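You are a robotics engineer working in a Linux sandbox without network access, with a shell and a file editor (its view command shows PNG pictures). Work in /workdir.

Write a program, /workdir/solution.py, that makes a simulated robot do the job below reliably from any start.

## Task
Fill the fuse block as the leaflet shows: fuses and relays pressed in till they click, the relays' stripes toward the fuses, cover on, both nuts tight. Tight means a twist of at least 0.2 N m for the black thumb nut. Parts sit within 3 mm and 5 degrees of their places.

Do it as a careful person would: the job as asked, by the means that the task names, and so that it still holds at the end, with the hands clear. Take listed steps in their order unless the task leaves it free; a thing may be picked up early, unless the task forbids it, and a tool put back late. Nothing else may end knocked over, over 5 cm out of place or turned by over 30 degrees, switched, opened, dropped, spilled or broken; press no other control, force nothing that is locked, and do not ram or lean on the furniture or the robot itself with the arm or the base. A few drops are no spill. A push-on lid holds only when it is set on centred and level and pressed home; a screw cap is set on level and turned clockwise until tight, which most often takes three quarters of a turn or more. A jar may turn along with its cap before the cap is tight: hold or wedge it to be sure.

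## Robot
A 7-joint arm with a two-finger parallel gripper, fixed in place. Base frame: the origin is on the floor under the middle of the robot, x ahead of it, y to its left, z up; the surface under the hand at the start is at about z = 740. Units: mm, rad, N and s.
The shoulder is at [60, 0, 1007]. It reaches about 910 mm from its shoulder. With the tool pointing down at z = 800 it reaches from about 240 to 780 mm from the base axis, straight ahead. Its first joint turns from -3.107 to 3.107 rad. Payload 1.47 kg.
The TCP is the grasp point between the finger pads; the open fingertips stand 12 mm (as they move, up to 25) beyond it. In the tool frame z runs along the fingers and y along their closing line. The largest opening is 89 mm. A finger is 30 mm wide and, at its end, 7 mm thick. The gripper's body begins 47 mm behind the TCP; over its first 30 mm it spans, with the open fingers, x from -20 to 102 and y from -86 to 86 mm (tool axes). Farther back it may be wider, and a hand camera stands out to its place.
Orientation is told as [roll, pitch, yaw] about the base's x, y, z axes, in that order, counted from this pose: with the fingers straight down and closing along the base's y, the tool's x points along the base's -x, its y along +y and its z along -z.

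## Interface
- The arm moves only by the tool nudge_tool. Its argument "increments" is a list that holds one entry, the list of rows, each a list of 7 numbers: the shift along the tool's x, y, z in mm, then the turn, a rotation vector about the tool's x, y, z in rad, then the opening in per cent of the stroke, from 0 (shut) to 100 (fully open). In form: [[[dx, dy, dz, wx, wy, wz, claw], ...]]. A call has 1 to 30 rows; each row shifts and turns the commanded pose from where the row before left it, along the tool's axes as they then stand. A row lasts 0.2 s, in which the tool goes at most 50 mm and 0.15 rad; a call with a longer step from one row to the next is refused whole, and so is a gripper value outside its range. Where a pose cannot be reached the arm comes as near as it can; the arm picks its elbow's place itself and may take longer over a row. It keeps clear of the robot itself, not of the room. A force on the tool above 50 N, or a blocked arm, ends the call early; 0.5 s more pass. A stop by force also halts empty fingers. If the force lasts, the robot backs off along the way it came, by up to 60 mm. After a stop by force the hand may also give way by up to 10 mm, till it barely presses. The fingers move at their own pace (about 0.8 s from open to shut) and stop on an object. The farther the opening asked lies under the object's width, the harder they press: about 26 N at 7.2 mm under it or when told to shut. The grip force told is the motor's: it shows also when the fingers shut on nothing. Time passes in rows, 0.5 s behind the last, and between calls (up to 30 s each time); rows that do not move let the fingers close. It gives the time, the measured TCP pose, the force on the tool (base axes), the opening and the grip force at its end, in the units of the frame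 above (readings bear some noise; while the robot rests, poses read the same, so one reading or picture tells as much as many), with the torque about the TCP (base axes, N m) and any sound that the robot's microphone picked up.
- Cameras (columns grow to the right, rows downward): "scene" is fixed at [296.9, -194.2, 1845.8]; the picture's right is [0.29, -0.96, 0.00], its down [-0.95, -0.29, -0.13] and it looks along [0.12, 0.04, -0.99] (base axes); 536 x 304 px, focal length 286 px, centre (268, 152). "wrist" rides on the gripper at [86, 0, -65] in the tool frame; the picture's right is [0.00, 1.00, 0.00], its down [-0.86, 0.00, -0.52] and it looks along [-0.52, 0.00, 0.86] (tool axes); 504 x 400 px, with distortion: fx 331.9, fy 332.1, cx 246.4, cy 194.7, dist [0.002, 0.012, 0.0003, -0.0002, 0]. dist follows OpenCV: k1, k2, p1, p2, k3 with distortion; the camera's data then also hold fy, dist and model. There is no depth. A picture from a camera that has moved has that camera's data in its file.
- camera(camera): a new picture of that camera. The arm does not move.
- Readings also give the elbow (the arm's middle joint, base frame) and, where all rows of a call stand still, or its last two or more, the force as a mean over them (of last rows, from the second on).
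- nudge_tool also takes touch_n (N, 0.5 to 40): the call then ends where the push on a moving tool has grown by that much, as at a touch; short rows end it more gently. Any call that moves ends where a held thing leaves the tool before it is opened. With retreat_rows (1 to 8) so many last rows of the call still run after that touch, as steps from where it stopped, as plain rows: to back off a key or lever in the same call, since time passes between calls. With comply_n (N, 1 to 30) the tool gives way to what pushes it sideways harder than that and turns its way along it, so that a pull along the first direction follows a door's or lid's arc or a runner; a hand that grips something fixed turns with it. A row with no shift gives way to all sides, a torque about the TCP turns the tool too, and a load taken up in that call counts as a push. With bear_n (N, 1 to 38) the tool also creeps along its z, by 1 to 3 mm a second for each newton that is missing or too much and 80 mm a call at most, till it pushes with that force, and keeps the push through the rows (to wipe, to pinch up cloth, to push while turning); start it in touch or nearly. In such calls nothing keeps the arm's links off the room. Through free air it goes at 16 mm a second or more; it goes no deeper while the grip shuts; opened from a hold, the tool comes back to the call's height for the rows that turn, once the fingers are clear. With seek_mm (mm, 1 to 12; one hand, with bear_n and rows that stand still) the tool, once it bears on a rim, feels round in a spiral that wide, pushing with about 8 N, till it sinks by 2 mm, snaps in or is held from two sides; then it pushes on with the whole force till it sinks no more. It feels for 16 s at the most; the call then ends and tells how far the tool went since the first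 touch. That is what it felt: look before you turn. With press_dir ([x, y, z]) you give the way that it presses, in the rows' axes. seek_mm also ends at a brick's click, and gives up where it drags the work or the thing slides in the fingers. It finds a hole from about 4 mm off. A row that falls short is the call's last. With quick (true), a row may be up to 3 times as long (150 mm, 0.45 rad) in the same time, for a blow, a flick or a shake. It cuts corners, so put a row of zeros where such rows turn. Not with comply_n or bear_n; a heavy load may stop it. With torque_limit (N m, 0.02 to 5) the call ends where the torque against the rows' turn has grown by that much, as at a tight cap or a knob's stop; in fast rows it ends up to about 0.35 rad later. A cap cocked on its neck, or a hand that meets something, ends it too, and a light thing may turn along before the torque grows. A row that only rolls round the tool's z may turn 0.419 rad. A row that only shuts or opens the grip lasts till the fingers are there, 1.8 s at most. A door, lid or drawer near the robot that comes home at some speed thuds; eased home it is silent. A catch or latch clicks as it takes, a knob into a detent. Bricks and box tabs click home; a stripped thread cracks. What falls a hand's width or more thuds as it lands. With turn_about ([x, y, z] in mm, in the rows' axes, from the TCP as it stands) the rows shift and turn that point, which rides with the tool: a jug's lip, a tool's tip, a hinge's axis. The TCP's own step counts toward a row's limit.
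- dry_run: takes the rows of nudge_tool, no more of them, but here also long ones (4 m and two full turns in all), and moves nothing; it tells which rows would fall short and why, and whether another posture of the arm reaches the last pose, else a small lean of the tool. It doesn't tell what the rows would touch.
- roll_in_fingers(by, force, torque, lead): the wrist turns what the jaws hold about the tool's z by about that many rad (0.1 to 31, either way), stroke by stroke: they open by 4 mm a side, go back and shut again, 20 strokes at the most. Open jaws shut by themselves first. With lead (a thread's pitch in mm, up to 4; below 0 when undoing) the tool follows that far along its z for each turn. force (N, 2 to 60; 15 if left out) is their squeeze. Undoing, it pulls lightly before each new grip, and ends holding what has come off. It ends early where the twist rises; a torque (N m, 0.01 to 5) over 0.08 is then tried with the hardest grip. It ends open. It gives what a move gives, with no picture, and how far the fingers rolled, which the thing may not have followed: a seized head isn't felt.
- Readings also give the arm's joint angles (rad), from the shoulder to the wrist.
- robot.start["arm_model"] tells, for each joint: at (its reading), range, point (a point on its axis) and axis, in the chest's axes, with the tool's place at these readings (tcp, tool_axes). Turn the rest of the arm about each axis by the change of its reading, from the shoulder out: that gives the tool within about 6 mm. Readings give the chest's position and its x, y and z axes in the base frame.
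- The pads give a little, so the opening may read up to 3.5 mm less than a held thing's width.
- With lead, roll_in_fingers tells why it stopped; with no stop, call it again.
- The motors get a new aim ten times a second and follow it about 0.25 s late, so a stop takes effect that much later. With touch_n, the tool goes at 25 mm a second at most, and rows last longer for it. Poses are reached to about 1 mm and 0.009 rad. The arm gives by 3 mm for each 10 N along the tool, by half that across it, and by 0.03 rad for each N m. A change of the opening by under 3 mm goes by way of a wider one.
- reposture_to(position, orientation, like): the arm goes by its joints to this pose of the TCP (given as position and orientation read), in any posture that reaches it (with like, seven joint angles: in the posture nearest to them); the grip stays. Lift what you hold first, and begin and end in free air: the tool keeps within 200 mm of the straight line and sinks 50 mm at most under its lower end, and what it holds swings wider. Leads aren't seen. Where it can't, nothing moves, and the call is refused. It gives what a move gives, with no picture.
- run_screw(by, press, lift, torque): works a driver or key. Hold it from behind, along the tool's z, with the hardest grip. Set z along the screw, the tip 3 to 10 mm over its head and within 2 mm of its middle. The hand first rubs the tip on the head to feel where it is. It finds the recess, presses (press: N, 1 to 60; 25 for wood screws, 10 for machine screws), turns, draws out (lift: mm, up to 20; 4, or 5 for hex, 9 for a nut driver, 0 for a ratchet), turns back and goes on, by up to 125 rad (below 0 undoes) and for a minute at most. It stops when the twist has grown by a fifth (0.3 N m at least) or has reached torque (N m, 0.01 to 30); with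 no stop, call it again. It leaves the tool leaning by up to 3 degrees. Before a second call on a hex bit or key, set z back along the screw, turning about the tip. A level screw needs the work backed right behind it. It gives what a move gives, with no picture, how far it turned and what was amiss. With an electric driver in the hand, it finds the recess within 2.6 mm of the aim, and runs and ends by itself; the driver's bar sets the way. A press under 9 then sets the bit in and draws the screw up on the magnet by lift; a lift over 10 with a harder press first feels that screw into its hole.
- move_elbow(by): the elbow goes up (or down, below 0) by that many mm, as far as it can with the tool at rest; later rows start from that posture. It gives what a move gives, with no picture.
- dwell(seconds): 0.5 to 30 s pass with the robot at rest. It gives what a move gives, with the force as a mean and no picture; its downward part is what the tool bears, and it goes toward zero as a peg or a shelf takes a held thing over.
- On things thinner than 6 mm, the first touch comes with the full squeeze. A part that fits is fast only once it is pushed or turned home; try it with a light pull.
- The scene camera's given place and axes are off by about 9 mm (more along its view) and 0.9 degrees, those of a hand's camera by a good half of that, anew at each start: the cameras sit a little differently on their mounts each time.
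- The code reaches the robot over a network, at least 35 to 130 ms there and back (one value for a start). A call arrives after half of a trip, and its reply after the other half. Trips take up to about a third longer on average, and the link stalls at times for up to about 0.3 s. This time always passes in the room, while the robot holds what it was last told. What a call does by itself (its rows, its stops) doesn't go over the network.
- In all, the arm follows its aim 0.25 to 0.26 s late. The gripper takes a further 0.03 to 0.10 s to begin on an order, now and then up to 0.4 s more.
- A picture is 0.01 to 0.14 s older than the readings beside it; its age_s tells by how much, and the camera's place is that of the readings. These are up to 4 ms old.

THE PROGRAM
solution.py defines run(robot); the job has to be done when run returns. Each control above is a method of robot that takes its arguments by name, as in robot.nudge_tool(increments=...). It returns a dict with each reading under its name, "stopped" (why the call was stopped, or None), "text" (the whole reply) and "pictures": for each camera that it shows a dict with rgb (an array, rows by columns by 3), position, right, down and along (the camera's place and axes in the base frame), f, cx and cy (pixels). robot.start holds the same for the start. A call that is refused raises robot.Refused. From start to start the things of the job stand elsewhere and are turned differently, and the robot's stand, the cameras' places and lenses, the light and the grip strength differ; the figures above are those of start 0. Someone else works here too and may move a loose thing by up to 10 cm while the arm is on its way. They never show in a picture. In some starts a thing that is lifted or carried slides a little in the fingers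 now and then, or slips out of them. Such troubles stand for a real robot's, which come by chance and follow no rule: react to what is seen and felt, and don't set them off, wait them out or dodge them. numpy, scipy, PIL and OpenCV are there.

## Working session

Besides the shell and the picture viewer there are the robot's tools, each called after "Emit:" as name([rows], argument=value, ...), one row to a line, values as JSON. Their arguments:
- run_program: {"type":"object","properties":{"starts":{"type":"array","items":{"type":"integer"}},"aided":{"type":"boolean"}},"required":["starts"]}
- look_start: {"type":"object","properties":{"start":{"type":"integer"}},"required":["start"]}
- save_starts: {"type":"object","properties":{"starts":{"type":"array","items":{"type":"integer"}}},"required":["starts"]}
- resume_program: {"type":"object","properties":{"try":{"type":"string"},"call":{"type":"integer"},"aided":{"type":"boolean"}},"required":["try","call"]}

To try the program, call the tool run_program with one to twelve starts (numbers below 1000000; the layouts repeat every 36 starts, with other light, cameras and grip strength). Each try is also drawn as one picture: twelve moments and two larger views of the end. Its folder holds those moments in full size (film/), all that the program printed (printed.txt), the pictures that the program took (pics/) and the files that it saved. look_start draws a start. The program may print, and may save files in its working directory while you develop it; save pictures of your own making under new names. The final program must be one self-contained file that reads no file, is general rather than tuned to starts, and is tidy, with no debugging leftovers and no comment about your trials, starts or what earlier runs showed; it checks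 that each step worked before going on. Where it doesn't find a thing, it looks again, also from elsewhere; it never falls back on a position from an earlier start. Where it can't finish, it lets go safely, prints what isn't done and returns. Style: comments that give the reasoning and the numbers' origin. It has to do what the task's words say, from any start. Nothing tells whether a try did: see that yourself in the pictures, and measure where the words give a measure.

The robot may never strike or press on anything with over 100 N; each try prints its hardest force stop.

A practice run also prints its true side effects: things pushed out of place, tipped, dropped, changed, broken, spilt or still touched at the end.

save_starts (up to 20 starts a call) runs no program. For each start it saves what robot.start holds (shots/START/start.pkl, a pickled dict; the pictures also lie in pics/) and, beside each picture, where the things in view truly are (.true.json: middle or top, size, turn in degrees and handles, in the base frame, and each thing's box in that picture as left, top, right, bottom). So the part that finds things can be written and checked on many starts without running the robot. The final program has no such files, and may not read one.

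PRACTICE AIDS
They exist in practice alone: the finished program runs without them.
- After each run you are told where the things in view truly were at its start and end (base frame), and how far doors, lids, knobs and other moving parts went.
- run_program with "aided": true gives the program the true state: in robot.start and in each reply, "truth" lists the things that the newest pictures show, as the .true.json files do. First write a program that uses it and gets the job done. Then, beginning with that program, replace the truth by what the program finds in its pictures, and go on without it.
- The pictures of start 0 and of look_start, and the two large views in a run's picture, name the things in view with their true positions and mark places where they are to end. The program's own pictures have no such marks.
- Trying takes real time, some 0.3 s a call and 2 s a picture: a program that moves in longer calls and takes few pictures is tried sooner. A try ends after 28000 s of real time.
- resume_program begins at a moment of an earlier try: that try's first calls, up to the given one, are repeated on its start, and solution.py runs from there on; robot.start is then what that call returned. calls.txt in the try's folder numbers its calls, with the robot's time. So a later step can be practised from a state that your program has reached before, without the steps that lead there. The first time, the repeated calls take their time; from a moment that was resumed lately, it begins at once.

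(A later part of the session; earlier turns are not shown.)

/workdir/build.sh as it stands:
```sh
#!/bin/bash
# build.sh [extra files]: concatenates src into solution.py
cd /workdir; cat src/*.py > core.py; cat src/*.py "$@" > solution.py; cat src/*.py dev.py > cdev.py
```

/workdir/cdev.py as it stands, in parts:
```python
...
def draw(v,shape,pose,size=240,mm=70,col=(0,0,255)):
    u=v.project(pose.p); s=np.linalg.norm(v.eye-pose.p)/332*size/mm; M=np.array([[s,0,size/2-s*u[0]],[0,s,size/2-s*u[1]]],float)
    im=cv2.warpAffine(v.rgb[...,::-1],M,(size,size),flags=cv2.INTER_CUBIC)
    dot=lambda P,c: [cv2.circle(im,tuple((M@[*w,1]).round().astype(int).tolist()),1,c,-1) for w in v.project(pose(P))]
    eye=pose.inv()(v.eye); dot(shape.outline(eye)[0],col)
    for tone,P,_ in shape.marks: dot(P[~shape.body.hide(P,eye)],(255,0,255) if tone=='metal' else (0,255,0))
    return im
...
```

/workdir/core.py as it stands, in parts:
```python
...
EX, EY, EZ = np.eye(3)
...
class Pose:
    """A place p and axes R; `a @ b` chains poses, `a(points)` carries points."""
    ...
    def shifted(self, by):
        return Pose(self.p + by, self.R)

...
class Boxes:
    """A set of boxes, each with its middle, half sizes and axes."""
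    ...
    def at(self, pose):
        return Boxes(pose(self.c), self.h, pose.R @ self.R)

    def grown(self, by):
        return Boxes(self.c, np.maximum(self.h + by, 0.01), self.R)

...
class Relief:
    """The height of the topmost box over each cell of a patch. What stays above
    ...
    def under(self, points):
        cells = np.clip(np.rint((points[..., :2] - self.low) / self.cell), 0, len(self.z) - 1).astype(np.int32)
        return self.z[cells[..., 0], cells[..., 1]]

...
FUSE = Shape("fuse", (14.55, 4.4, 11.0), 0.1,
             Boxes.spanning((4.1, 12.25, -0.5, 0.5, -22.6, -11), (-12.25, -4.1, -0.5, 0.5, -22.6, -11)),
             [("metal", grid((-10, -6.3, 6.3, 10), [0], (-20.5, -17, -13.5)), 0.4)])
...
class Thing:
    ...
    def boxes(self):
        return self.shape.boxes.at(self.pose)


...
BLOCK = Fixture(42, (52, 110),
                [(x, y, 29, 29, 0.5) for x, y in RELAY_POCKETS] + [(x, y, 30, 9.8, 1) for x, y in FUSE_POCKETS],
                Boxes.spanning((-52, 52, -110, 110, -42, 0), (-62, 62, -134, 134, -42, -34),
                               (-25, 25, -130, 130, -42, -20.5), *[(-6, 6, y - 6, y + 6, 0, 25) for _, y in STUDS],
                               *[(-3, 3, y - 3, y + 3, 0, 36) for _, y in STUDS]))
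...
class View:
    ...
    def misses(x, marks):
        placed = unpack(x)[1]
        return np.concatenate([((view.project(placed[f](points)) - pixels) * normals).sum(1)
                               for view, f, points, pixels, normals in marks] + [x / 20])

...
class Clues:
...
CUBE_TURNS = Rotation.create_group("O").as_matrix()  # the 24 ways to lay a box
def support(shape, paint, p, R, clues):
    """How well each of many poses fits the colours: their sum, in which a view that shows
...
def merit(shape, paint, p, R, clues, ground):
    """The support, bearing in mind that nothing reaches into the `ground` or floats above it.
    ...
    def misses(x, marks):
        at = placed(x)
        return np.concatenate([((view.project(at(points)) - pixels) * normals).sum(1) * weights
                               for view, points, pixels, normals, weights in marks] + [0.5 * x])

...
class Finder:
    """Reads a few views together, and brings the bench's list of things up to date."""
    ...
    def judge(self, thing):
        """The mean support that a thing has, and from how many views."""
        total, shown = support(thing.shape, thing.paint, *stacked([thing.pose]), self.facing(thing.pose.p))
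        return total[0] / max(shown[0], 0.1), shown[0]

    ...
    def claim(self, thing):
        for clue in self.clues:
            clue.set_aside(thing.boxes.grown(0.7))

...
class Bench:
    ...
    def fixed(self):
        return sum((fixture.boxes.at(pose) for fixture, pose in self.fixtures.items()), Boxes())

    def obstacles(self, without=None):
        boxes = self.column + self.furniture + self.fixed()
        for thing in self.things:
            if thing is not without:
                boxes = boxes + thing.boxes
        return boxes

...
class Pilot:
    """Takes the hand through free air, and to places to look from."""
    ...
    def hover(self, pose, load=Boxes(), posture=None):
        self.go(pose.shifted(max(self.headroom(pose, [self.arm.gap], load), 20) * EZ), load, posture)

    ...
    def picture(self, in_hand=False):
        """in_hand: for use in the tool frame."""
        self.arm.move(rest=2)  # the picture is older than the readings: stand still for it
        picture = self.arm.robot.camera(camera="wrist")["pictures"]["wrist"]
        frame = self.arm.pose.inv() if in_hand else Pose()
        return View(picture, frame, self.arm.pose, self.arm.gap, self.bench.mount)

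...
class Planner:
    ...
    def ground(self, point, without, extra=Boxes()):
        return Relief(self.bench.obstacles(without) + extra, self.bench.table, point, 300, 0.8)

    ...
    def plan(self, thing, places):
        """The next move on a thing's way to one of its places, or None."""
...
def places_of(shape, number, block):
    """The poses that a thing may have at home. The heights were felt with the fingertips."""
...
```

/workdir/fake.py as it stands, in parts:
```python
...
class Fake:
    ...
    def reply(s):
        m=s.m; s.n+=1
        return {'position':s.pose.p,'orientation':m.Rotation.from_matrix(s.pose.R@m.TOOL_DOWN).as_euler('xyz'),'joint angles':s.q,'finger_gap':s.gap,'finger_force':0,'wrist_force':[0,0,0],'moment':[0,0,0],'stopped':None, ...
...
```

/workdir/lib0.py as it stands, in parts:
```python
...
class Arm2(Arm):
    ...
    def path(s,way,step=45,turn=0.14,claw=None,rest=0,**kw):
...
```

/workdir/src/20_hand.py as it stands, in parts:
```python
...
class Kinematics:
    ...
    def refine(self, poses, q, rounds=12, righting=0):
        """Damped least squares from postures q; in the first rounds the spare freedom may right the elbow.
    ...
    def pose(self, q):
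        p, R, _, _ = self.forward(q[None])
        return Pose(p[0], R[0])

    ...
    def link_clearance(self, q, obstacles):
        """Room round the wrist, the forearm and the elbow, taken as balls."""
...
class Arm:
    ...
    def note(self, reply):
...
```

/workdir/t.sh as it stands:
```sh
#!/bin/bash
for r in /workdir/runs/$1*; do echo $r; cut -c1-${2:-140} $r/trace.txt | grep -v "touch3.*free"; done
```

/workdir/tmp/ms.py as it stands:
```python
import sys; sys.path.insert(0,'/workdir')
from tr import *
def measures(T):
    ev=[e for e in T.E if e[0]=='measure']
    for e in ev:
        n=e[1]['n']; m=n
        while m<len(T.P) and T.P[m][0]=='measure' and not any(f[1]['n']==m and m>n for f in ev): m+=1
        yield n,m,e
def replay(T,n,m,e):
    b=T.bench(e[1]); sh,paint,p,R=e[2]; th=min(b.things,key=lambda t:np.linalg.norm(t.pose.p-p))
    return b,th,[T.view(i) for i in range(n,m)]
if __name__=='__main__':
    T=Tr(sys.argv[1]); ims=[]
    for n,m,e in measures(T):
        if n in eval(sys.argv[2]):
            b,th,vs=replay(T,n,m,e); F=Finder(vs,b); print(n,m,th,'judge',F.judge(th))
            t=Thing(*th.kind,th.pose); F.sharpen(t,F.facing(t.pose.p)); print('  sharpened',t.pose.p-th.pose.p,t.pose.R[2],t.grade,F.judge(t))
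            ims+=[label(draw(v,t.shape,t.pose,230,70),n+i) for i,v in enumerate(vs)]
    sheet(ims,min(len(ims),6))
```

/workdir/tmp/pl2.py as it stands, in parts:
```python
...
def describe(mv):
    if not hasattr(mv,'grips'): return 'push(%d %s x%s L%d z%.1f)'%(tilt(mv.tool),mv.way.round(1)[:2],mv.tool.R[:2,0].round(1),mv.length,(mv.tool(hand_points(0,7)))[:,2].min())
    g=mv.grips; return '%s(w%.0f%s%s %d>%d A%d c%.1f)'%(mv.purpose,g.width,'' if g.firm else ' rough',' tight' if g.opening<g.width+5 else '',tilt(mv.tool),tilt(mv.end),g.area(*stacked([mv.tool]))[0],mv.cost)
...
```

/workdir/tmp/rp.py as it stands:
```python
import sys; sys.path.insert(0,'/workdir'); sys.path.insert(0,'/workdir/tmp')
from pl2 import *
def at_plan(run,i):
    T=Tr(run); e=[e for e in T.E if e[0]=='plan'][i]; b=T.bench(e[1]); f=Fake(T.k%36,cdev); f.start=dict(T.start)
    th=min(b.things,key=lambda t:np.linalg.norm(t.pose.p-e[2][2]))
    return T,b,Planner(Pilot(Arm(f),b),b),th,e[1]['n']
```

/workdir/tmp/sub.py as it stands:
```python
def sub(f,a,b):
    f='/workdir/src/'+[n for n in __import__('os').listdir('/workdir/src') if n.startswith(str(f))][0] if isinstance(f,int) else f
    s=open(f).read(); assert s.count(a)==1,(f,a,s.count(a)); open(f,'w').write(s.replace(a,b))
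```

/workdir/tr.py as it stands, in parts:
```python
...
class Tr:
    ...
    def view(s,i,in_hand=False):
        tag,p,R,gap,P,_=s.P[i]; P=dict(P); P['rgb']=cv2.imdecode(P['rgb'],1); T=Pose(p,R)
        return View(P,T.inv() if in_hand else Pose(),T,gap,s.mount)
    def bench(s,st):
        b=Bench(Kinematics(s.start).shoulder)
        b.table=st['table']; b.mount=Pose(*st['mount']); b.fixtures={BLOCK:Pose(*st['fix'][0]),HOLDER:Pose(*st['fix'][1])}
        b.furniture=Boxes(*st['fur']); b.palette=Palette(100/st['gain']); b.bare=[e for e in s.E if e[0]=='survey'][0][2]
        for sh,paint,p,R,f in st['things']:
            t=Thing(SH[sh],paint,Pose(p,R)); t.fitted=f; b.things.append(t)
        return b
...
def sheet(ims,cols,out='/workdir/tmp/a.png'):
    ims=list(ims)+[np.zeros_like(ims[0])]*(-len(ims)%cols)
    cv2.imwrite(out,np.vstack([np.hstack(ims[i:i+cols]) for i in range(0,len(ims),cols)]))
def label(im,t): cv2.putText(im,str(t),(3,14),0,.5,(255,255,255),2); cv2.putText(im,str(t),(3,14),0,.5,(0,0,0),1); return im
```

```bash
cd /workdir && ./t.sh 025 | grep -v "hold #\|pick #"
```

```text
/workdir/runs/025_start14
  78 survey 
  78 == relay K1 t=100
  86  measure #23+2 black relay [ 449.8 -439.1  766.9] d [-0.  0.  0.] zax 1.00 g0.89 
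  87  plan place w28 0>0 A560 c0.3 [ 597.2 -206.3  788.4]
 100     touch4 [ 0.1 -1.   8.3]   
 110     seek [-1.5 -1.3  3.4] free  
 113     touch3 [ 0.5 -0.7  6.6]   
 115     touch27 [ 0.9 -0.6  0.5]  snap 
 116 == fuse F3 t=182
 119  measure #28+2 red fuse [ 504.6 -408.6  750.9] d [-0.6  0.  -0.5] zax 0.36 g0.90 
 119  plan slot w29 -26>45 A87 c2.8 [ 520.2 -455.2  769.9]
 138     touch2 [-0.3 -0.4  0.3] free  
 144  measure #33+2 red fuse [ 519.6 -454.2  768.7] d [-0.6  1.   0.4] zax 1.00 g0.93 
 144  plan place w9 0>0 A348 c0.3 [ 543.2 -239.2  784.5]
 157     touch4 [ 0.2 -0.5  6.7]   
 162     seek [-1.8 -0.7  0.6]  snap  it sank and bears again, or is held from t
 164     touch3 [ 0.1 -0.6  0.8]   
 165 == fuse F4 t=275
 169  measure #38+2 orange fuse [ 485.7 -273.   746.5] d [-0.1 -0.1 -0.4] zax -0.14 g0.76 
 171  plan table w29 8>0 A110 c0.7 [ 252.1 -387.   744.7]
 175     touch3 [ 0.2  0.  -0.5]   
 182     touch2 [-0.1 -0.3  0.4]   
 189  measure #43+2 orange fuse [ 252.  -386.5  744.7] d [-0.1  0.6  0. ] zax 0.00 g0.77 
 189  plan slot w29 58>-32 A60 c2.5 [ 520.2 -455.2  769.9]
 208     touch2 [0.2 0.4 9.1]   
 211     touch2 [ 0.1 -1.7  9.4]   
 213     touch2 [-0.1  1.7  0.5]   
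 219  measure #48+2 orange fuse [ 519.8 -455.6  768.6] d [-0.5 -0.5  0.2] zax 1.00 g0.90 
 219  plan place w9 0>0 A261 c0.4 [ 543.2 -259.2  784.5]
 234     touch4 [-0.1 -0.4  7.8]   
 240     seek [-2.6 -0.7  2. ]    it sank and bears again, or is held from t
 242     touch3 [ 0.4 -0.4  1.7]   
 243     touch17 [ 1.  -0.8  0.1]  snap 
 244 == fuse F7 t=416
 250  measure #53+2 orange fuse [ 599.3 -668.9  744.7] d [-0.2  0.3  0. ] zax -0.00 g0.89 
 252  plan shove 57 [-1.  0.  0.] 60
 256     touch8 [-60.5  -0.3   1.2] free  
 262  measure #55+2 orange fuse [ 558.6 -669.3  744.7] d [19.4 -0.4  0. ] zax -0.00 g0.80 
 263  plan shove 43 [-1.  0.  0.] 100
 270     touch8 [-101.2    0.2   -0.1] free  
 276  measure #57+2 orange fuse [ 425.9 -643.3  751.3] d [-31.4  25.9   6.6] zax -1.00 g0.79 
 278  plan table w29 52>-38 A25 c2.4 [ 252.1 -387.   744.7]
 282   TROUBLE the orange fuse is no longer where it was
 282   recover gap 36.4 [ 442.1 -624.4  821.2]
 286  measure #60+2 orange fuse [ 425.8 -643.3  751.3] d [-0.2  0.   0. ] zax -1.00 g0.87 
 291  plan shove -43 [-0.9  0.4  0. ] 60
 297     touch8 [-56.   23.1  -0.2] free  
 303  measure #62+2 orange fuse LOST [ 369.8 -620.1  751.3] {'orange fuse': -1}
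 312 search [ 369.8 -620.1  751.3] {'orange fuse': -1}
 332 survey 
 336  measure #78+2 orange fuse [ 425.6 -643.5  751.3] d [-0.9 -0.1  0. ] zax -1.00 g0.84 
 338  plan table w29 52>-38 A25 c2.4 [ 252.1 -387.   744.7]
 342   TROUBLE the orange fuse is no longer where it was
 342   recover gap 36.4 [ 441.7 -624.7  820.3]
 347  measure #81+2 orange fuse [ 425.9 -643.5  751.3] d [ 0.3 -0.   0. ] zax -1.00 g0.82 
 351  plan shove -43 [-1.  0.  0.] 60
 357     touch8 [-59.5   0.   -1.4] free  
 362  measure #83+2 orange fuse [ 387.  -640.6  751.3] d [21.   2.8  0. ] zax -1.00 g0.94 
 364  plan table w29 52>-38 A25 c2.5 [ 252.1 -387.   744.7]
 367   TROUBLE the orange fuse is no longer where it was
 367   recover gap 36.1 [ 361.8 -641.9  820.5]
 372  measure #86+2 orange fuse [ 386.9 -640.9  751.3] d [-0.1 -0.2  0. ] zax 1.00 g0.88 
 373  plan place w9 0>0 A348 c0.3 [ 543.2 -319.2  784.5]
 385     touch4 [ 0.3 -0.6  8.8]   
 388     seek [-1.5 -1.4 -0.8]    it sank and bears again, or is held from t
 390     touch3 [ 0.4 -0.5 11.1]   
 390   TROUBLE the orange fuse does not sit in its pocket
 390   recover gap 0.1 [ 543.6 -319.7  830.3]
 395  measure #91+2 orange fuse [ 542.6 -319.8  783.2] d [-0.6 -0.6 -1.3] zax 1.00 g0.87 
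 395  plan place w9 0>0 A319 c0.3 [ 543.2 -319.2  784.5]
 406     touch4 [ 0.1 -0.6 -1.6]   
 408     touch3 [-0.4  0.5 11. ]   
 408   TROUBLE the orange fuse does not sit in its pocket
 408   recover gap 0.0 [ 542.8 -318.7  830.2]
 413  measure #96+2 orange fuse [ 543.2 -319.2  783.2] d [ 0.  -0.  -1.3] zax 1.00 g0.84 
 413  plan place w9 0>0 A319 c0.3 [ 543.2 -319.2  784.5]
 423     touch4 [ 0.8 -0.9  8.6]   
 428     seek [-1.5  0.3 -0.8]    it sank and bears again, or is held from t
 430     touch3 [ 0.  -0.1 11.1]   
 430   TROUBLE the orange fuse does not sit in its pocket
 430   recover gap 0.1 [ 543.2 -319.3  830.3]
 436  measure #101+2 orange fuse [ 542.5 -319.6  783.5] d [-0.6 -0.4 -1. ] zax 1.00 g0.80 
 436  plan place w9 0>0 A319 c0.3 [ 543.2 -319.2  784.5]
 450     touch4 [ 0.1 -0.4 -1.1]   
 452     touch3 [ 0.1 -0.1 11. ]   
 452   TROUBLE the orange fuse does not sit in its pocket
 452   recover gap 0.0 [ 543.3 -319.3  830.2]
 457  measure #106+2 orange fuse [ 543.4 -319.   783.5] d [ 0.3  0.2 -1. ] zax 1.00 g0.87 
 458  plan place w9 0>0 A319 c0.3 [ 543.2 -319.2  784.5]
 467     touch4 [-0.3 -0.5 -1.1] free  
 469     touch3 [-0.1 -0.2 11. ]   
 469   TROUBLE the orange fuse does not sit in its pocket
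 469   recover gap 0.1 [ 543.1 -319.4  830.2]
 474  measure #111+2 orange fuse [ 542.7 -319.3  783.5] d [-0.4 -0.1 -0.9] zax 1.00 g0.84 
 475  plan place w9 0>0 A319 c0.3 [ 543.2 -319.2  784.5]
 484     touch4 [ 0.3 -0.6 -1.4]   
 486     touch3 [-0.3  0.  11. ]   
 486   TROUBLE the orange fuse does not sit in its pocket
 486   recover gap 0.0 [ 542.9 -319.2  830.2]
 491  measure #116+2 orange fuse [ 543.2 -319.3  783.3] d [-0.  -0.  -1.2] zax 1.00 g0.84 
 492  plan place w9 0>0 A319 c0.3 [ 543.2 -319.2  784.5]
 503     touch4 [-0.  -0.3 -1.2]   
 505     touch3 [-0.8  0.6 11.2]   
 505   TROUBLE the orange fuse does not sit in its pocket
 505   recover gap 0.0 [ 542.4 -318.6  830.4]
 506   TROUBLE fuse F7 could not be fitted
 506   recover gap 88.7 [ 543.  -318.1  843. ]
 509 end t=936 pics 122
/workdir/runs/025_start37
  81 survey 
  81 == relay K1 t=100
  90  measure #23+2 black relay [ 479.  -386.5  767. ] d [-0.2 -0.   0. ] zax 1.00 g0.89 
  90  plan place w28 0>0 A560 c0.2 [ 646.6 -107.5  788.5]
 106     touch4 [-0.1  0.1  5.8]   
 107     touch3 [-0.3 -0.6  6.2]   
 109     touch27 [ 0.4 -0.6  0.4]  snap 
 110 == fuse F3 t=168
 113  measure #28+2 red fuse [ 570.  -317.1  749.3] d [-0.  -0.1 -0.2] zax 0.04 g0.84 
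 115  plan shove 0 [-1. -0.  0.] 60
 119     touch3 [ 0.5 -0.  -0.4]   
 121     touch8 [-59.3  -0.9   0.4] free  
 127  measure #30+2 red fuse [ 539.3 -320.9  744.8] d [28.9 -3.8 -4.5] zax -0.00 g0.88 
 129  plan table w29 0>0 A72 c1.4 [ 365.7 -320.7  744.8]
 133     touch3 [ 0.2  0.2 -0.8]   
 140     touch2 [ 0.1 -0.3 -0.3]   
 145  measure #35+2 red fuse [ 366.2 -322.1  744.8] d [ 0.5 -1.5  0. ] zax -0.00 g0.71 
 146  plan slot w29 58>-32 A60 c2.1 [ 569.5 -356.6  770. ]
 152     touch3 [-0.2 -0.  -1.4]   
 154   TROUBLE no free way there
 154   recover gap 29.2 [ 354.2 -309.6  766.8]
 158     touch2 [ 0.6 -0.3 -0.1]   
 166  measure #39+2 red fuse [ 366.1 -322.6  744.8] d [-0.1 -0.5  0. ] zax 0.00 g0.75 
 166  plan slot w29 58>-32 A60 c2.1 [ 569.5 -356.6  770. ]
 171     touch3 [-0.3 -0.5 -1.3]   
 182     touch2 [ 0.8 -0.4 -0.2] free  
 189  measure #44+2 red fuse [ 569.5 -357.8  768.7] d [-0.  -1.2  0.2] zax 1.00 g0.94 
 190  plan place w9 0>0 A348 c0.3 [ 592.6 -140.5  784.6]
 206     touch4 [-0.1 -0.1  7.3]   
 212     seek [-1.5  1.1  1.2]    it sank and bears again, or is held from t
 215     touch3 [0.9 0.3 1.3]  snap 
 216 == fuse F4 t=375
 219  measure #49+2 orange fuse [ 474.2 -292.8  744.8] d [-0.2 -0.   0. ] zax 0.00 g0.86 
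 220  plan slot w29 -38>52 A45 c3.7 [ 569.5 -428.6  770. ]
 225     touch3 [ 0.8 -0.3 -1.2]   
 236     touch2 [0.6 0.2 0.5] free  
 241  measure #54+2 orange fuse [ 569.6 -429.   768.7] d [ 0.  -0.5  0.2] zax 1.00 g0.97 
 241  plan place w9 0>0 A261 c0.3 [ 592.6 -160.5  784.6]
 254     touch4 [1.  0.5 9. ]   
 264     seek [0.2 0.1 1.2]  snap  it sank and bears again, or is held from t
 266     touch3 [0.7 0.4 1.1]   
 267 == fuse F7 t=473
 271  measure #59+2 orange fuse [ 507.  -511.1  744.8] d [-0.5  0.1  0. ] zax 0.00 g0.83 
 272  plan slot w29 58>-32 A60 c2.1 [ 569.5 -356.6  770. ]
 277     touch3 [-0.3 -0.2 -1.4]   
 288     touch2 [ 0.8 -0.8 -1. ] free  
 294  measure #64+2 orange fuse [ 569.7 -357.5  768.3] d [ 0.2 -1.  -0.2] zax 1.00 g0.90 
 295  plan place w9 0>0 A348 c0.3 [ 592.6 -220.5  784.6]
 306     touch4 [-0.4 -1.  10.7]   
 309     seek [0.3 0.7 4.7]    it sank and bears again, or is held from t
 311     touch3 [-0.   0.2  4.9]   
 313     touch17 [ 0.3 -0.6  2.9]  snap 
 314   recover gap 88.9 [ 593.1 -219.3  844.3]
 316 end t=579 pics 70
```

```bash
cd /workdir && cat > tmp/v.py <<'E'
from rp import *
from ms import measures,replay
T=Tr(sys.argv[1]); ims=[]
for n,m,e in measures(T):
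    if n in eval(sys.argv[2]):
        b,th,vs=replay(T,n,m,e); nx=[f for f in T.E if f[0]=='plan' and f[1]['n']==m]; pose=Pose(*nx[0][2][2:]) if nx else th.pose
        F=Finder(vs,b)
        for t in b.things:
            if t is not th: F.claim(t)
        R=pose.R@CUBE_TURNS[np.abs(np.abs(CUBE_TURNS)@th.shape.half-th.shape.half).max(1)<1]
        print(n,R[:,2,2].round(1),merit(th.shape,th.paint,np.tile(pose.p,(len(R),1)),R,F.clues,F.ground).round(2))
        if len(sys.argv)>3: vs=vs+[T.view(m)]
        ims+=[label(draw(v,th.shape,pose,200,75),n+i) for i,v in enumerate(vs)]
sheet(ims,6)
E
python tmp/v.py 025_start14 "[55,57,83,86,91,96]" 1; grep -n -m3 "" runs/025_start37/calls.txt | cut -c1-300; ls runs/025_start37
```

```text
55 [ 0.  0. -0. -0.] [1.49 1.49 2.55 2.55]
57 [ 1.  1. -1. -1.] [0.58 0.58 0.98 0.98]
83 [ 1.  1. -1. -1.] [0.72 0.72 0.85 0.85]
86 [-1. -1.  1.  1.] [0.75 0.75 0.79 0.79]
91 [-1. -1.  1.  1.] [-0.6  -0.6   0.18  0.18]
96 [-1. -1.  1.  1.] [-0.61 -0.61  0.17  0.17]
1:1 2.1 s reposture_to
2:2 4.3 s reposture_to
3:3 5.3 s nudge_tool
calls.txt
film
film.png
pics
printed.txt
solution.py
start.pkl
trace.pkl
trace.txt
```

View /workdir/tmp/a.png

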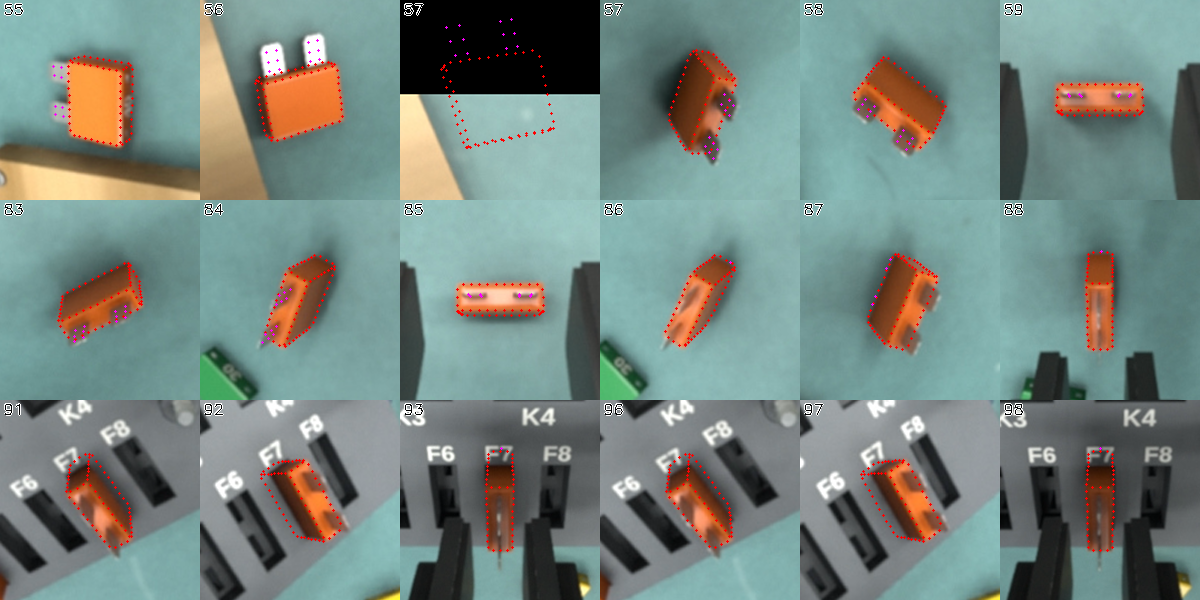

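```bash
cd /workdir && python - <<'E'
import sys; sys.path.insert(0,'tmp')
from sub import sub
sub(54,'''def merit(shape, paint, p, R, clues, ground):
    """The support, bearing in mind that nothing reaches into the `ground` or floats above it.
    Legs may stand in slots."""
    core, corners = (points @ R.transpose(0, 2, 1) + p[:, None] for points in (shape.core, shape.corners))
    buried = (core[..., 2] < ground.under(core)).mean(1)
    sunk = np.maximum(ground.z.min() - corners[..., 2].min(1), 0)
    floating = np.clip((corners[..., 2] - ground.under(corners)).min(1), 0, 12)
    return support(shape, paint, p, R, clues)[0] - len(clues) * (buried + 0.04 * sunk + 0.004 * floating)
''','''class Ground:
    """What a loose thing can lie on: the table, the fixtures and what is fitted. Legs may stand in the openings."""

    def __init__(self, bench):
        def relief(boxes):
            return Relief(boxes, bench.table - 1, bench.fixtures[BLOCK].p, 450, 1)

        solid = sum((thing.boxes for thing in bench.things if thing.fitted), bench.fixed())
        holes = sum((fixture.holes.at(pose) for fixture, pose in bench.fixtures.items()), Boxes())
        self.top, self.firm = relief(solid.grown(-1)), relief(solid.grown(-2))
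        self.firm.z[relief(holes.grown(2.5)).z > bench.table] = bench.table - 1

    def doubt(self, shape, p, R):
        """How much it speaks against each pose that it reaches into the ground or floats above it."""
        core, corners = (points @ R.transpose(0, 2, 1) + p[:, None] for points in (shape.core, shape.corners))
        buried = (core[..., 2] < self.firm.under(core)).mean(1)
        sunk = np.clip((self.firm.under(corners) - corners[..., 2]).max(1), 0, 12)
        floating = np.clip((corners[..., 2] - self.top.under(corners)).min(1), 0, 12)
        return buried + 0.03 * sunk + 0.01 * sunk ** 2 + 0.004 * floating


def merit(shape, paint, p, R, clues, ground):
    return support(shape, paint, p, R, clues)[0] - len(clues) * ground.doubt(shape, p, R)
''')
sub(54,"ground.under(new_p) + 1","ground.top.under(new_p) + 1")
sub(54,'''        self.ground = Relief(bench.fixed().grown(-1), bench.table - 1, bench.fixtures[BLOCK].p, 450, 1)
''','''        self.ground = Ground(bench)
''')
sub(30,'''width, length, darkness

''','''width, length, darkness
        self.holes = Boxes([(x, y, 0) for x, y, *_ in openings], [(w / 2, l / 2, 1) for _, _, w, l, _ in openings])

''')
sub(54,'''            backing, shown = (1, 0) if thing.fitted else self.judge(thing)
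            if shown > 0.8 and backing < 0.15:
''','''            if not thing.fitted and self.misses(thing):
''')
sub(54,'''    def sharpen(self''','''    def misses(self, thing):
        """Whether the views show that a thing is gone. Its support is then near -1; glare only takes it to 0."""
        backing, shown = self.judge(thing)
        return shown > 0.7 and backing < -0.2

    def sharpen(self''')
sub(75,'''        backing, shown = Finder([self.pilot.picture()], self.bench).judge(thing)
        if shown > 0.5 and backing < 0.15:
''','''        if Finder([self.pilot.picture()], self.bench).misses(thing):
''')
sub(80,'''                backing, shown = finder.judge(thing)
''','''                gone = finder.misses(thing)
''')
sub(80,"                if shown > 1.5 and backing < 0:\n","                if gone:\n")
E
./build.sh; python tmp/v.py 025_start14 "[55,57,83,86,91,96]"; cat > tmp/y.py <<'E'
from rp import *
T,b,P,th,n=at_plan('025_start37',3); mv=P.plan(th,places_of(FUSE,2,b.fixtures[BLOCK])); print(describe(mv),mv.posture,mv.end_posture)
b.things.remove(th); a=P.pilot.arm; kin=a.kin
for dq in (0,-.3,.3,-.6,.6,-1,1):
    q=mv.posture.copy(); q[2]+=dq; q=kin.refine([mv.tool],[q],30)[0][0]; f=a.robot; f.q=q; f.pose=kin.pose(q); f.gap=f.width=29.; a.opening=0; a.note(f.reply()); a.aim=a.pose
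    qs,miss=kin.refine([a.pose.shifted(h*EZ) for h in Pilot.LIFTS],[q]*7)
    print(dq,q,kin.link_clearance(qs,b.obstacles()).round(),miss.round(),end=' ')
    try: P.pilot.hover(mv.end,FUSE.boxes.at(mv.held),mv.end_posture); print('ok')
    except Trouble as t: print(t)
E
python tmp/y.py
```

```text
55 [ 0.  0. -0. -0.] [1.49 1.49 2.55 2.55]
57 [ 1.  1. -1. -1.] [-1.45 -1.45  0.98  0.98]
83 [ 1.  1. -1. -1.] [-1.32 -1.32  0.85  0.85]
86 [-1. -1.  1.  1.] [ 0.75  0.75 -1.24 -1.24]
91 [-1. -1.  1.  1.] [0.07 0.07 0.84 0.84]
96 [-1. -1.  1.  1.] [0.06 0.06 0.83 0.83]
slot(w29 58>-32 A60 c2.1) [-0.81  0.78  0.    2.77  0.01 -1.42  0.  ] [-0.47  0.6   0.    1.84 -0.92  0.64 -1.3 ]
0 [-0.81  0.78  0.    2.77  0.01 -1.42  0.  ] [ 14.  14.  14.  14.   5. -17. -11.] [0. 0. 0. 0. 0. 0. 0.] no free way there
-0.3 [-0.69  0.78 -0.11  2.77 -0.   -1.42  0.09] [ 14.  14.  14.  14.   5. -17. -10.] [0. 0. 0. 0. 0. 0. 0.] no free way there
0.3 [-0.93  0.78  0.11  2.77  0.01 -1.42 -0.09] [ 14.  14.  14.  14.   5. -17. -10.] [0. 0. 0. 0. 0. 0. 0.] no free way there
-0.6 [-0.56  0.8  -0.23  2.77 -0.01 -1.42  0.19] [ 16.  16.  15.  15.   5. -17.  -8.] [0. 0. 0. 0. 0. 0. 0.] no free way there
0.6 [-1.06  0.8   0.24  2.77  0.02 -1.43 -0.19] [ 15.  15.  15.  14.   5. -17.  -8.] [0. 0. 0. 0. 0. 0. 0.] ok
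-1 [-0.37  0.85 -0.41  2.77 -0.03 -1.43  0.35] [ 20.  20.  19.  17.   5. -16.  -3.] [0. 0. 0. 0. 0. 0. 0.] ok
1 [-1.25  0.85  0.42  2.77  0.04 -1.43 -0.35] [ 19.  19.  18.  17.   5. -16.  -3.] [0. 0. 0. 0. 0. 0. 0.] ok
```

```bash
cd /workdir && wc -l src/*.py && cat src/10_base.py src/20_hand.py
```

```text
  180 src/10_base.py
  205 src/20_hand.py
  139 src/30_shapes.py
  163 src/40_see.py
  116 src/50_fix.py
   83 src/52_paint.py
  246 src/54_find.py
  151 src/60_move.py
  273 src/70_plan.py
  218 src/75_work.py
  161 src/80_job.py
 1935 total
import collections
import contextlib
import functools
import itertools

import cv2
import numpy as np
from scipy.ndimage import distance_transform_edt, gaussian_filter, maximum_filter
from scipy.optimize import least_squares
from scipy.spatial.transform import Rotation

# ---------------------------------------------------------------- geometry

EX, EY, EZ = np.eye(3)
TOOL_DOWN = np.diag([-1.0, 1.0, -1.0])  # the tool's axes at orientation [0, 0, 0]


def rot(vector):
    return Rotation.from_rotvec(np.asarray(vector, float)).as_matrix()


def rotvec(matrix):
    return Rotation.from_matrix(matrix).as_rotvec()


def unit(v):
    return v / np.maximum(np.linalg.norm(v, axis=-1, keepdims=True), 1e-9)


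def heading(angle):
    return np.array([np.cos(angle), np.sin(angle), 0.0])


def bearing(v):
    return np.arctan2(v[1], v[0])


class Pose:
    """A place p and axes R; `a @ b` chains poses, `a(points)` carries points."""

    def __init__(self, p=(0, 0, 0), R=None):
        self.p = np.array(p, float)
        self.R = np.eye(3) if R is None else np.array(R, float)

    def __call__(self, points):
        return np.asarray(points, float) @ self.R.T + self.p

    def __matmul__(self, other):
        return Pose(self(other.p), self.R @ other.R)

    def inv(self):
        return Pose(-self.p @ self.R, self.R.T)

    def shifted(self, by):
        return Pose(self.p + by, self.R)

    def nudged(self, step):
        """Shifted by step[:3] and turned about its own origin by step[3:] (outer axes)."""
        return Pose(self.p + step[:3], rot(step[3:]) @ self.R)

    def angle_to(self, other):
        return np.linalg.norm(rotvec(self.R.T @ other.R))


def flat(x, y, z, yaw):
    return Pose((x, y, z), rot(EZ * yaw))


class Boxes:
    """A set of boxes, each with its middle, half sizes and axes."""

    def __init__(self, middles=(), halves=(), axes=None):
        self.c = np.array(middles, float).reshape(-1, 3)
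        self.h = np.array(halves, float).reshape(-1, 3)
        self.R = np.tile(np.eye(3), (len(self.c), 1, 1)) if axes is None else axes

    @staticmethod
    def spanning(*spans):
        """Boxes from rows of (x0, x1, y0, y1, z0, z1)."""
        s = np.array(spans, float).reshape(-1, 3, 2)
        return Boxes(s.mean(2), np.abs(s[..., 1] - s[..., 0]) / 2)

    def __add__(self, other):
        return Boxes(np.r_[self.c, other.c], np.r_[self.h, other.h], np.r_[self.R, other.R])

    def __getitem__(self, which):
        return Boxes(self.c[which], self.h[which], self.R[which].reshape(-1, 3, 3))

    def __len__(self):
        return len(self.c)

    def at(self, pose):
        return Boxes(pose(self.c), self.h, pose.R @ self.R)

    def grown(self, by):
        return Boxes(self.c, np.maximum(self.h + by, 0.01), self.R)

    def near(self, point, reach):
        return self[self.distances(np.array([point]))[:, 0] < reach]

    def distances(self, points):
        """Signed distances, one row for each box."""
        d = np.abs((points[None] - self.c[:, None]) @ self.R) - self.h[:, None]
        return np.linalg.norm(np.maximum(d, 0), axis=2) + np.minimum(d.max(2), 0)

    def distance(self, points):
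        """Signed distance of each point to the nearest box."""
        flat_points = points.reshape(-1, 3)
        best = np.full(len(flat_points), 1e3)
        for k in range(len(self)):
            best = np.minimum(best, self[[k]].distances(flat_points)[0])
        return best.reshape(points.shape[:-1])

    def passage(self, k, eye, rays):
        """At how many times its length each ray from the eye enters and leaves box k."""
        origin, rays = (eye - self.c[k]) @ self.R[k], rays @ self.R[k] + 1e-9
        a, b = (-self.h[k] - origin) / rays, (self.h[k] - origin) / rays
        return np.minimum(a, b).max(-1), np.maximum(a, b).min(-1)

    def hide(self, points, eye):
        """Which points have a box between them and the eye."""
        hidden = np.zeros(points.shape[:-1], bool)
        for k in range(len(self)):
            enter, leave = self.passage(k, eye, points - eye)
            hidden |= (enter < leave) & (enter < 1) & (leave > 0)
        return hidden

    def corners(self):
        signs = np.array(list(itertools.product((-1, 1), repeat=3)))
        return self.c[:, None] + (signs * self.h[:, None]) @ self.R.transpose(0, 2, 1)

    def skin(self, spacing):
        """Points all over the boxes' faces."""
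        out = [np.zeros((0, 3))]
        for c, h, R in zip(self.c, self.h, self.R):
            ticks = [np.linspace(-1, 1, int(np.ceil(2 * s / spacing)) + 1) for s in h]
            grid = np.stack(np.meshgrid(*ticks), -1).reshape(-1, 3)
            out.append(c + (grid[np.abs(grid).max(1) > 0.999] * h) @ R.T)
        return np.concatenate(out)


class Relief:
    """The height of the topmost box over each cell of a patch. What stays above
    it can also be lifted straight up, so one test covers a pose and the way to it."""

    def __init__(self, boxes, floor, middle, reach, cell):
        self.low, self.cell = np.float32(middle[:2]) - np.float32(reach), cell
        size = int(2 * reach / cell) + 1
        self.z = np.full((size, size), floor, np.float32)
        spans = (boxes.corners()[..., :2] - self.low) / cell
        for c, h, R, span in zip(boxes.c, boxes.h, boxes.R, spans):
            i0, j0 = np.clip(np.floor(span.min(0)), 0, size).astype(int)
            i1, j1 = np.clip(np.ceil(span.max(0)) + 1, 0, size).astype(int)
            x, y = np.ogrid[i0:i1, j0:j1]
            x, y = x * cell + self.low[0] - c[0], y * cell + self.low[1] - c[1]
            enter, leave = -np.inf, np.inf
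            for k in range(3):  # where the plumb line through a cell enters and leaves each slab
                offset, rise = x * R[0, k] + y * R[1, k], R[2, k] + 1e-9
                enter = np.maximum(enter, -offset / rise - h[k] / abs(rise))
                leave = np.minimum(leave, -offset / rise + h[k] / abs(rise))
            patch = self.z[i0:i1, j0:j1]
            patch[:] = np.maximum(patch, np.where(enter <= leave, leave + c[2], floor))

    def under(self, points):
        cells = np.clip(np.rint((points[..., :2] - self.low) / self.cell), 0, len(self.z) - 1).astype(np.int32)
        return self.z[cells[..., 0], cells[..., 1]]

    def rise(self, points, p, R):
        """For each of many poses (p, R), how far it has to go up for all the points that it carries to be above."""
        carried = points.astype(np.float32) @ R.transpose(0, 2, 1).astype(np.float32) + p[:, None].astype(np.float32)
        return np.maximum((self.under(carried) - carried[..., 2]).max(1), 0)

    def clears(self, points, p, R):
        return self.rise(points, p, R) == 0


def stacked(poses):
    return np.array([a.p for a in poses]).reshape(-1, 3), np.array([a.R for a in poses]).reshape(-1, 3, 3)


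# ---------------------------------------------------------------- the hand and the arm

STROKE = 89.0
CAMERA_ALONG = unit(np.array([-0.52, 0.0, 0.86]))
CAMERA = Pose((86, 0, -65), np.transpose([EY, np.cross(CAMERA_ALONG, EY), CAMERA_ALONG]))


def tip_length(gap):
    """How far the fingertips stand beyond the TCP: they swing on 55 mm links
    (the curve fits touches on the table at gaps of 0, 30, 50 and 89 mm)."""
    return np.sqrt(55.0 ** 2 - (gap / 2 - 8.7) ** 2) - 30.55


def finger_boxes(gap):
    """Both fingers in the tool frame: blade, rib on its back, link."""
    g, t = gap / 2, tip_length(gap)
    spans = []
    for s in (1, -1):
        spans += [(-15, 15, s * g, s * (g + 7), t - 43, t),
                  (-9, 9, s * (g + 7), s * (g + 12), t - 43, t - 10),
                  (-17, 17, s * g, s * (g + 22), t - 60, t - 40)]
    return Boxes.spanning(*spans)


def body_boxes(gap):
    """The rest of the hand, as the scene camera shows it from the side and the front."""
    links = 62 + gap * 0.3
    body = Boxes.spanning((-16, 16, -links, links, -92, tip_length(gap) - 58),
                          (-27, 27, -55, 55, -80, -46),
                          (-39, 39, -53, 53, -160, -80),
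                          (-61, -30, -18, 18, -124, -84),
                          (-46, 46, -56, 56, -200, -155))
    camera = Boxes([(97, 0, -86), (60, 0, -112)], [(15, 15, 14), (36, 7, 7)],
                   np.array([rot(EY * -0.545)] * 2))
    return body + camera


@functools.cache
def hand_points(gap, spacing):
    return (finger_boxes(gap) + body_boxes(gap)).skin(spacing)


class Kinematics:
    """The arm's chain from robot.start, for many postures at once."""

    def __init__(self, start):
        model = start["arm_model"]
        chest = Pose(start["chest position"], np.transpose(start["chest axes"]))
        self.at = np.array(model["at"])
        self.low, self.high = np.transpose(model["range"])
        self.points = chest(model["point"])
        self.axes = unit(np.array(model["axis"]) @ chest.R.T)
        self.tool = chest @ Pose(model["tcp"], np.transpose(model["tool_axes"]))
        self.shoulder = self.points[0]

    def forward(self, q):
        """Tool places and axes, and the joints' places and axes."""
        R, t = np.tile(np.eye(3), (len(q), 1, 1)), np.zeros((len(q), 3))
        points, axes = [], []
        for j in range(7):
            points.append(R @ self.points[j] + t)
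            axes.append(R @ self.axes[j])
            K = np.cross(np.eye(3), self.axes[j])
            a = (q[:, j] - self.at[j])[:, None, None]
            R = R @ (np.eye(3) + np.sin(a) * K + (1 - np.cos(a)) * (K @ K))
            t = points[-1] - R @ self.points[j]
        return R @ self.tool.p + t, R @ self.tool.R, np.stack(points, 1), np.stack(axes, 1)

    def refine(self, poses, q, rounds=12, righting=0):
        """Damped least squares from postures q; in the first rounds the spare freedom may right the elbow.
        Returns the postures and what they miss by (mm, with 300 mm to the radian)."""
        p, R = stacked(poses)
        q = np.array(q, float)
        for k in range(rounds):
            tool_p, tool_R, points, axes = self.forward(q)
            miss = np.c_[(p - tool_p) / 300, rotvec(R @ tool_R.transpose(0, 2, 1))]
            Jt = np.concatenate([np.cross(axes, tool_p[:, None] - points) / 300, axes], 2)
            J = Jt.transpose(0, 2, 1)
            drift = np.zeros(q.shape + (1,))
            if k < righting:
                drift[:, 2, 0] = -0.3 * q[:, 2]
            step = drift + Jt @ np.linalg.solve(J @ Jt + 1e-3 * np.eye(6), miss[..., None] - J @ drift)
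            step = step[..., 0] / np.maximum(1, np.abs(step).max(1) / 0.5)
            q = np.clip(q + step, self.low + 0.1, self.high - 0.1)
        return q, 300 * np.linalg.norm(miss, axis=1)

    def solve(self, poses):
        """For each pose a posture and its awkwardness (infinite if out of reach)."""
        seeds = []
        for pose in poses:
            swing = bearing(pose.p - 200 * pose.R[:, 2] - self.shoulder)
            roll = np.angle(np.exp(1j * (swing - bearing(pose.R[:, 0]))))
            seeds += [(swing, 0.3, 0, 1.6, 0, 1.2, np.clip(roll, -2.7, 2.7))]
            side = np.sign(pose.R[:, 2] @ heading(swing + np.pi / 2))
            seeds += [(swing, 0.3, 0, 1.8, 1.2 * side, 0.9, np.clip(roll - side, -2.7, 2.7))]
        q, miss = self.refine([pose for pose in poses for _ in range(2)], seeds, 30, 22)
        cost = np.where(miss < 0.7, self.awkwardness(q), np.inf).reshape(-1, 2)
        best = cost.argmin(1)
        rows = np.arange(len(poses))
        return q.reshape(-1, 2, 7)[rows, best], cost[rows, best]

    def pose(self, q):
        p, R, _, _ = self.forward(q[None])
        return Pose(p[0], R[0])

    @staticmethod
    def awkwardness(q):
        """Grows near a joint's end, a stretched elbow (joint 4 at 0) or a straight
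        wrist (joint 6 at 0): there the arm swings its elbow or falls short."""
        a = np.abs(q)
        return (0.1 * a[:, 6] + 0.1 * a[:, 4] + 0.5 * a[:, 2] + 3 * np.maximum(a[:, 6] - 2.5, 0)
                + 2 * np.maximum(a[:, 4] - 2.0, 0) + 2 * np.maximum(0.5 - q[:, 3], 0)
                + 2 * np.maximum(q[:, 3] - 2.7, 0) + 3 * np.maximum(0.45 - a[:, 5], 0) + 0.3 * (q[:, 5] < 0))

    def link_clearance(self, q, obstacles):
        """Room round the wrist, the forearm and the elbow, taken as balls."""
        tool_p, tool_R, joints, _ = self.forward(q)
        elbow, wrist, back = joints[:, 3], joints[:, 5], -tool_R[:, :, 2]
        balls = [(tool_p + 225 * back, 52), (wrist, 72), (elbow, 75)]
        balls += [(wrist + f * (elbow - wrist), 62) for f in (0.25, 0.5, 0.75)]
        return np.min([obstacles.distance(c) - r for c, r in balls], 0)


class Trouble(Exception):
    """A step did not go as planned; the caller looks again and retries."""


class Arm:
    """Moves the tool by absolute poses and keeps the latest readings."""

    def __init__(self, robot):
        self.robot = robot
        self.kin = Kinematics(robot.start)
        self.opening = STROKE
        self.sounds = ""
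        self.note(robot.start)
        self.aim = self.pose

    def note(self, reply):
        self.reply = reply
        self.pose = Pose(reply["position"],
                         Rotation.from_euler("xyz", reply["orientation"]).as_matrix() @ TOOL_DOWN)
        self.q = np.array(reply["joint angles"])
        self.gap = reply["finger_gap"]
        self.force = np.array(reply.get("mean force", reply["wrist_force"]))
        self.sounds += str(reply.get("heard") or "")
        self.cut_short = bool(reply["stopped"]) or "out of reach" in reply["text"]
        if "left the tool" in str(reply["stopped"]):
            self.aim = self.pose
            raise Trouble("it slipped out of the fingers")

    def move(self, *poses, pace=40.0, rest=1, **options):
        """Straight lines through the poses at `pace` mm a row, then `rest` still rows.
        Tells whether the tool got there."""
        claw = float(np.clip(100 * self.opening / STROKE, 0, 100))
        rows = []
        for pose in poses:
            shift, turn = pose.p - self.aim.p, rotvec(self.aim.R.T @ pose.R)
            n = int(max(1, np.ceil(np.linalg.norm(shift) / pace), np.ceil(np.linalg.norm(turn) / 0.12)))
            rows += [[*(shift @ self.aim.R @ rot(turn * k / n) / n).tolist(), *(turn / n).tolist(), claw]
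                     for k in range(n)]
            self.aim = pose
        rows += [[0.0] * 6 + [claw]] * rest
        for k in range(0, len(rows), 30):
            self.note(self.robot.nudge_tool(increments=[rows[k:k + 30]], **options))
            if self.cut_short:
                break
        if self.cut_short or "bear_n" in options:
            self.aim = self.pose
        return not self.cut_short

    def settle(self, pose, within=0.4, tries=6):
        """Goes to a pose in free air and works off the miss: the joints move in
        steps of about 1 mm at the tool, so each small correction lands anew."""
        arrived = self.move(pose, pace=20)
        for _ in range(tries):
            miss = self.pose.p - pose.p
            if not arrived or np.linalg.norm(miss * (1, 1, 0.5)) < within:
                break
            turn = rotvec(self.pose.R @ pose.R.T)
            self.aim = pose.nudged(0.7 * np.r_[miss, turn * (np.linalg.norm(turn) > 0.006)])
            arrived = self.move(pose)
        return arrived

    def touch(self, direction, distance, force=3.0, pace=2.0):
        """Creeps along a direction till something pushes back; tells whether it did."""
        return not self.move(self.aim.shifted(distance * direction), pace=pace, rest=0, touch_n=force)

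    def fingers(self, opening):
        self.opening = opening
        self.move(rest=2)

    def swing(self, q):
        """Goes to a posture by the joints."""
        pose = self.kin.pose(q)
        angles = Rotation.from_matrix(pose.R @ TOOL_DOWN).as_euler("xyz")
        try:
            self.note(self.robot.reposture_to(position=pose.p.tolist(), orientation=angles.tolist(), like=q.tolist()))
            self.aim = self.pose if self.cut_short else pose
        except self.robot.Refused:
            self.move(pose)
        if self.cut_short:
            raise Trouble("the arm was held up on its way")
```

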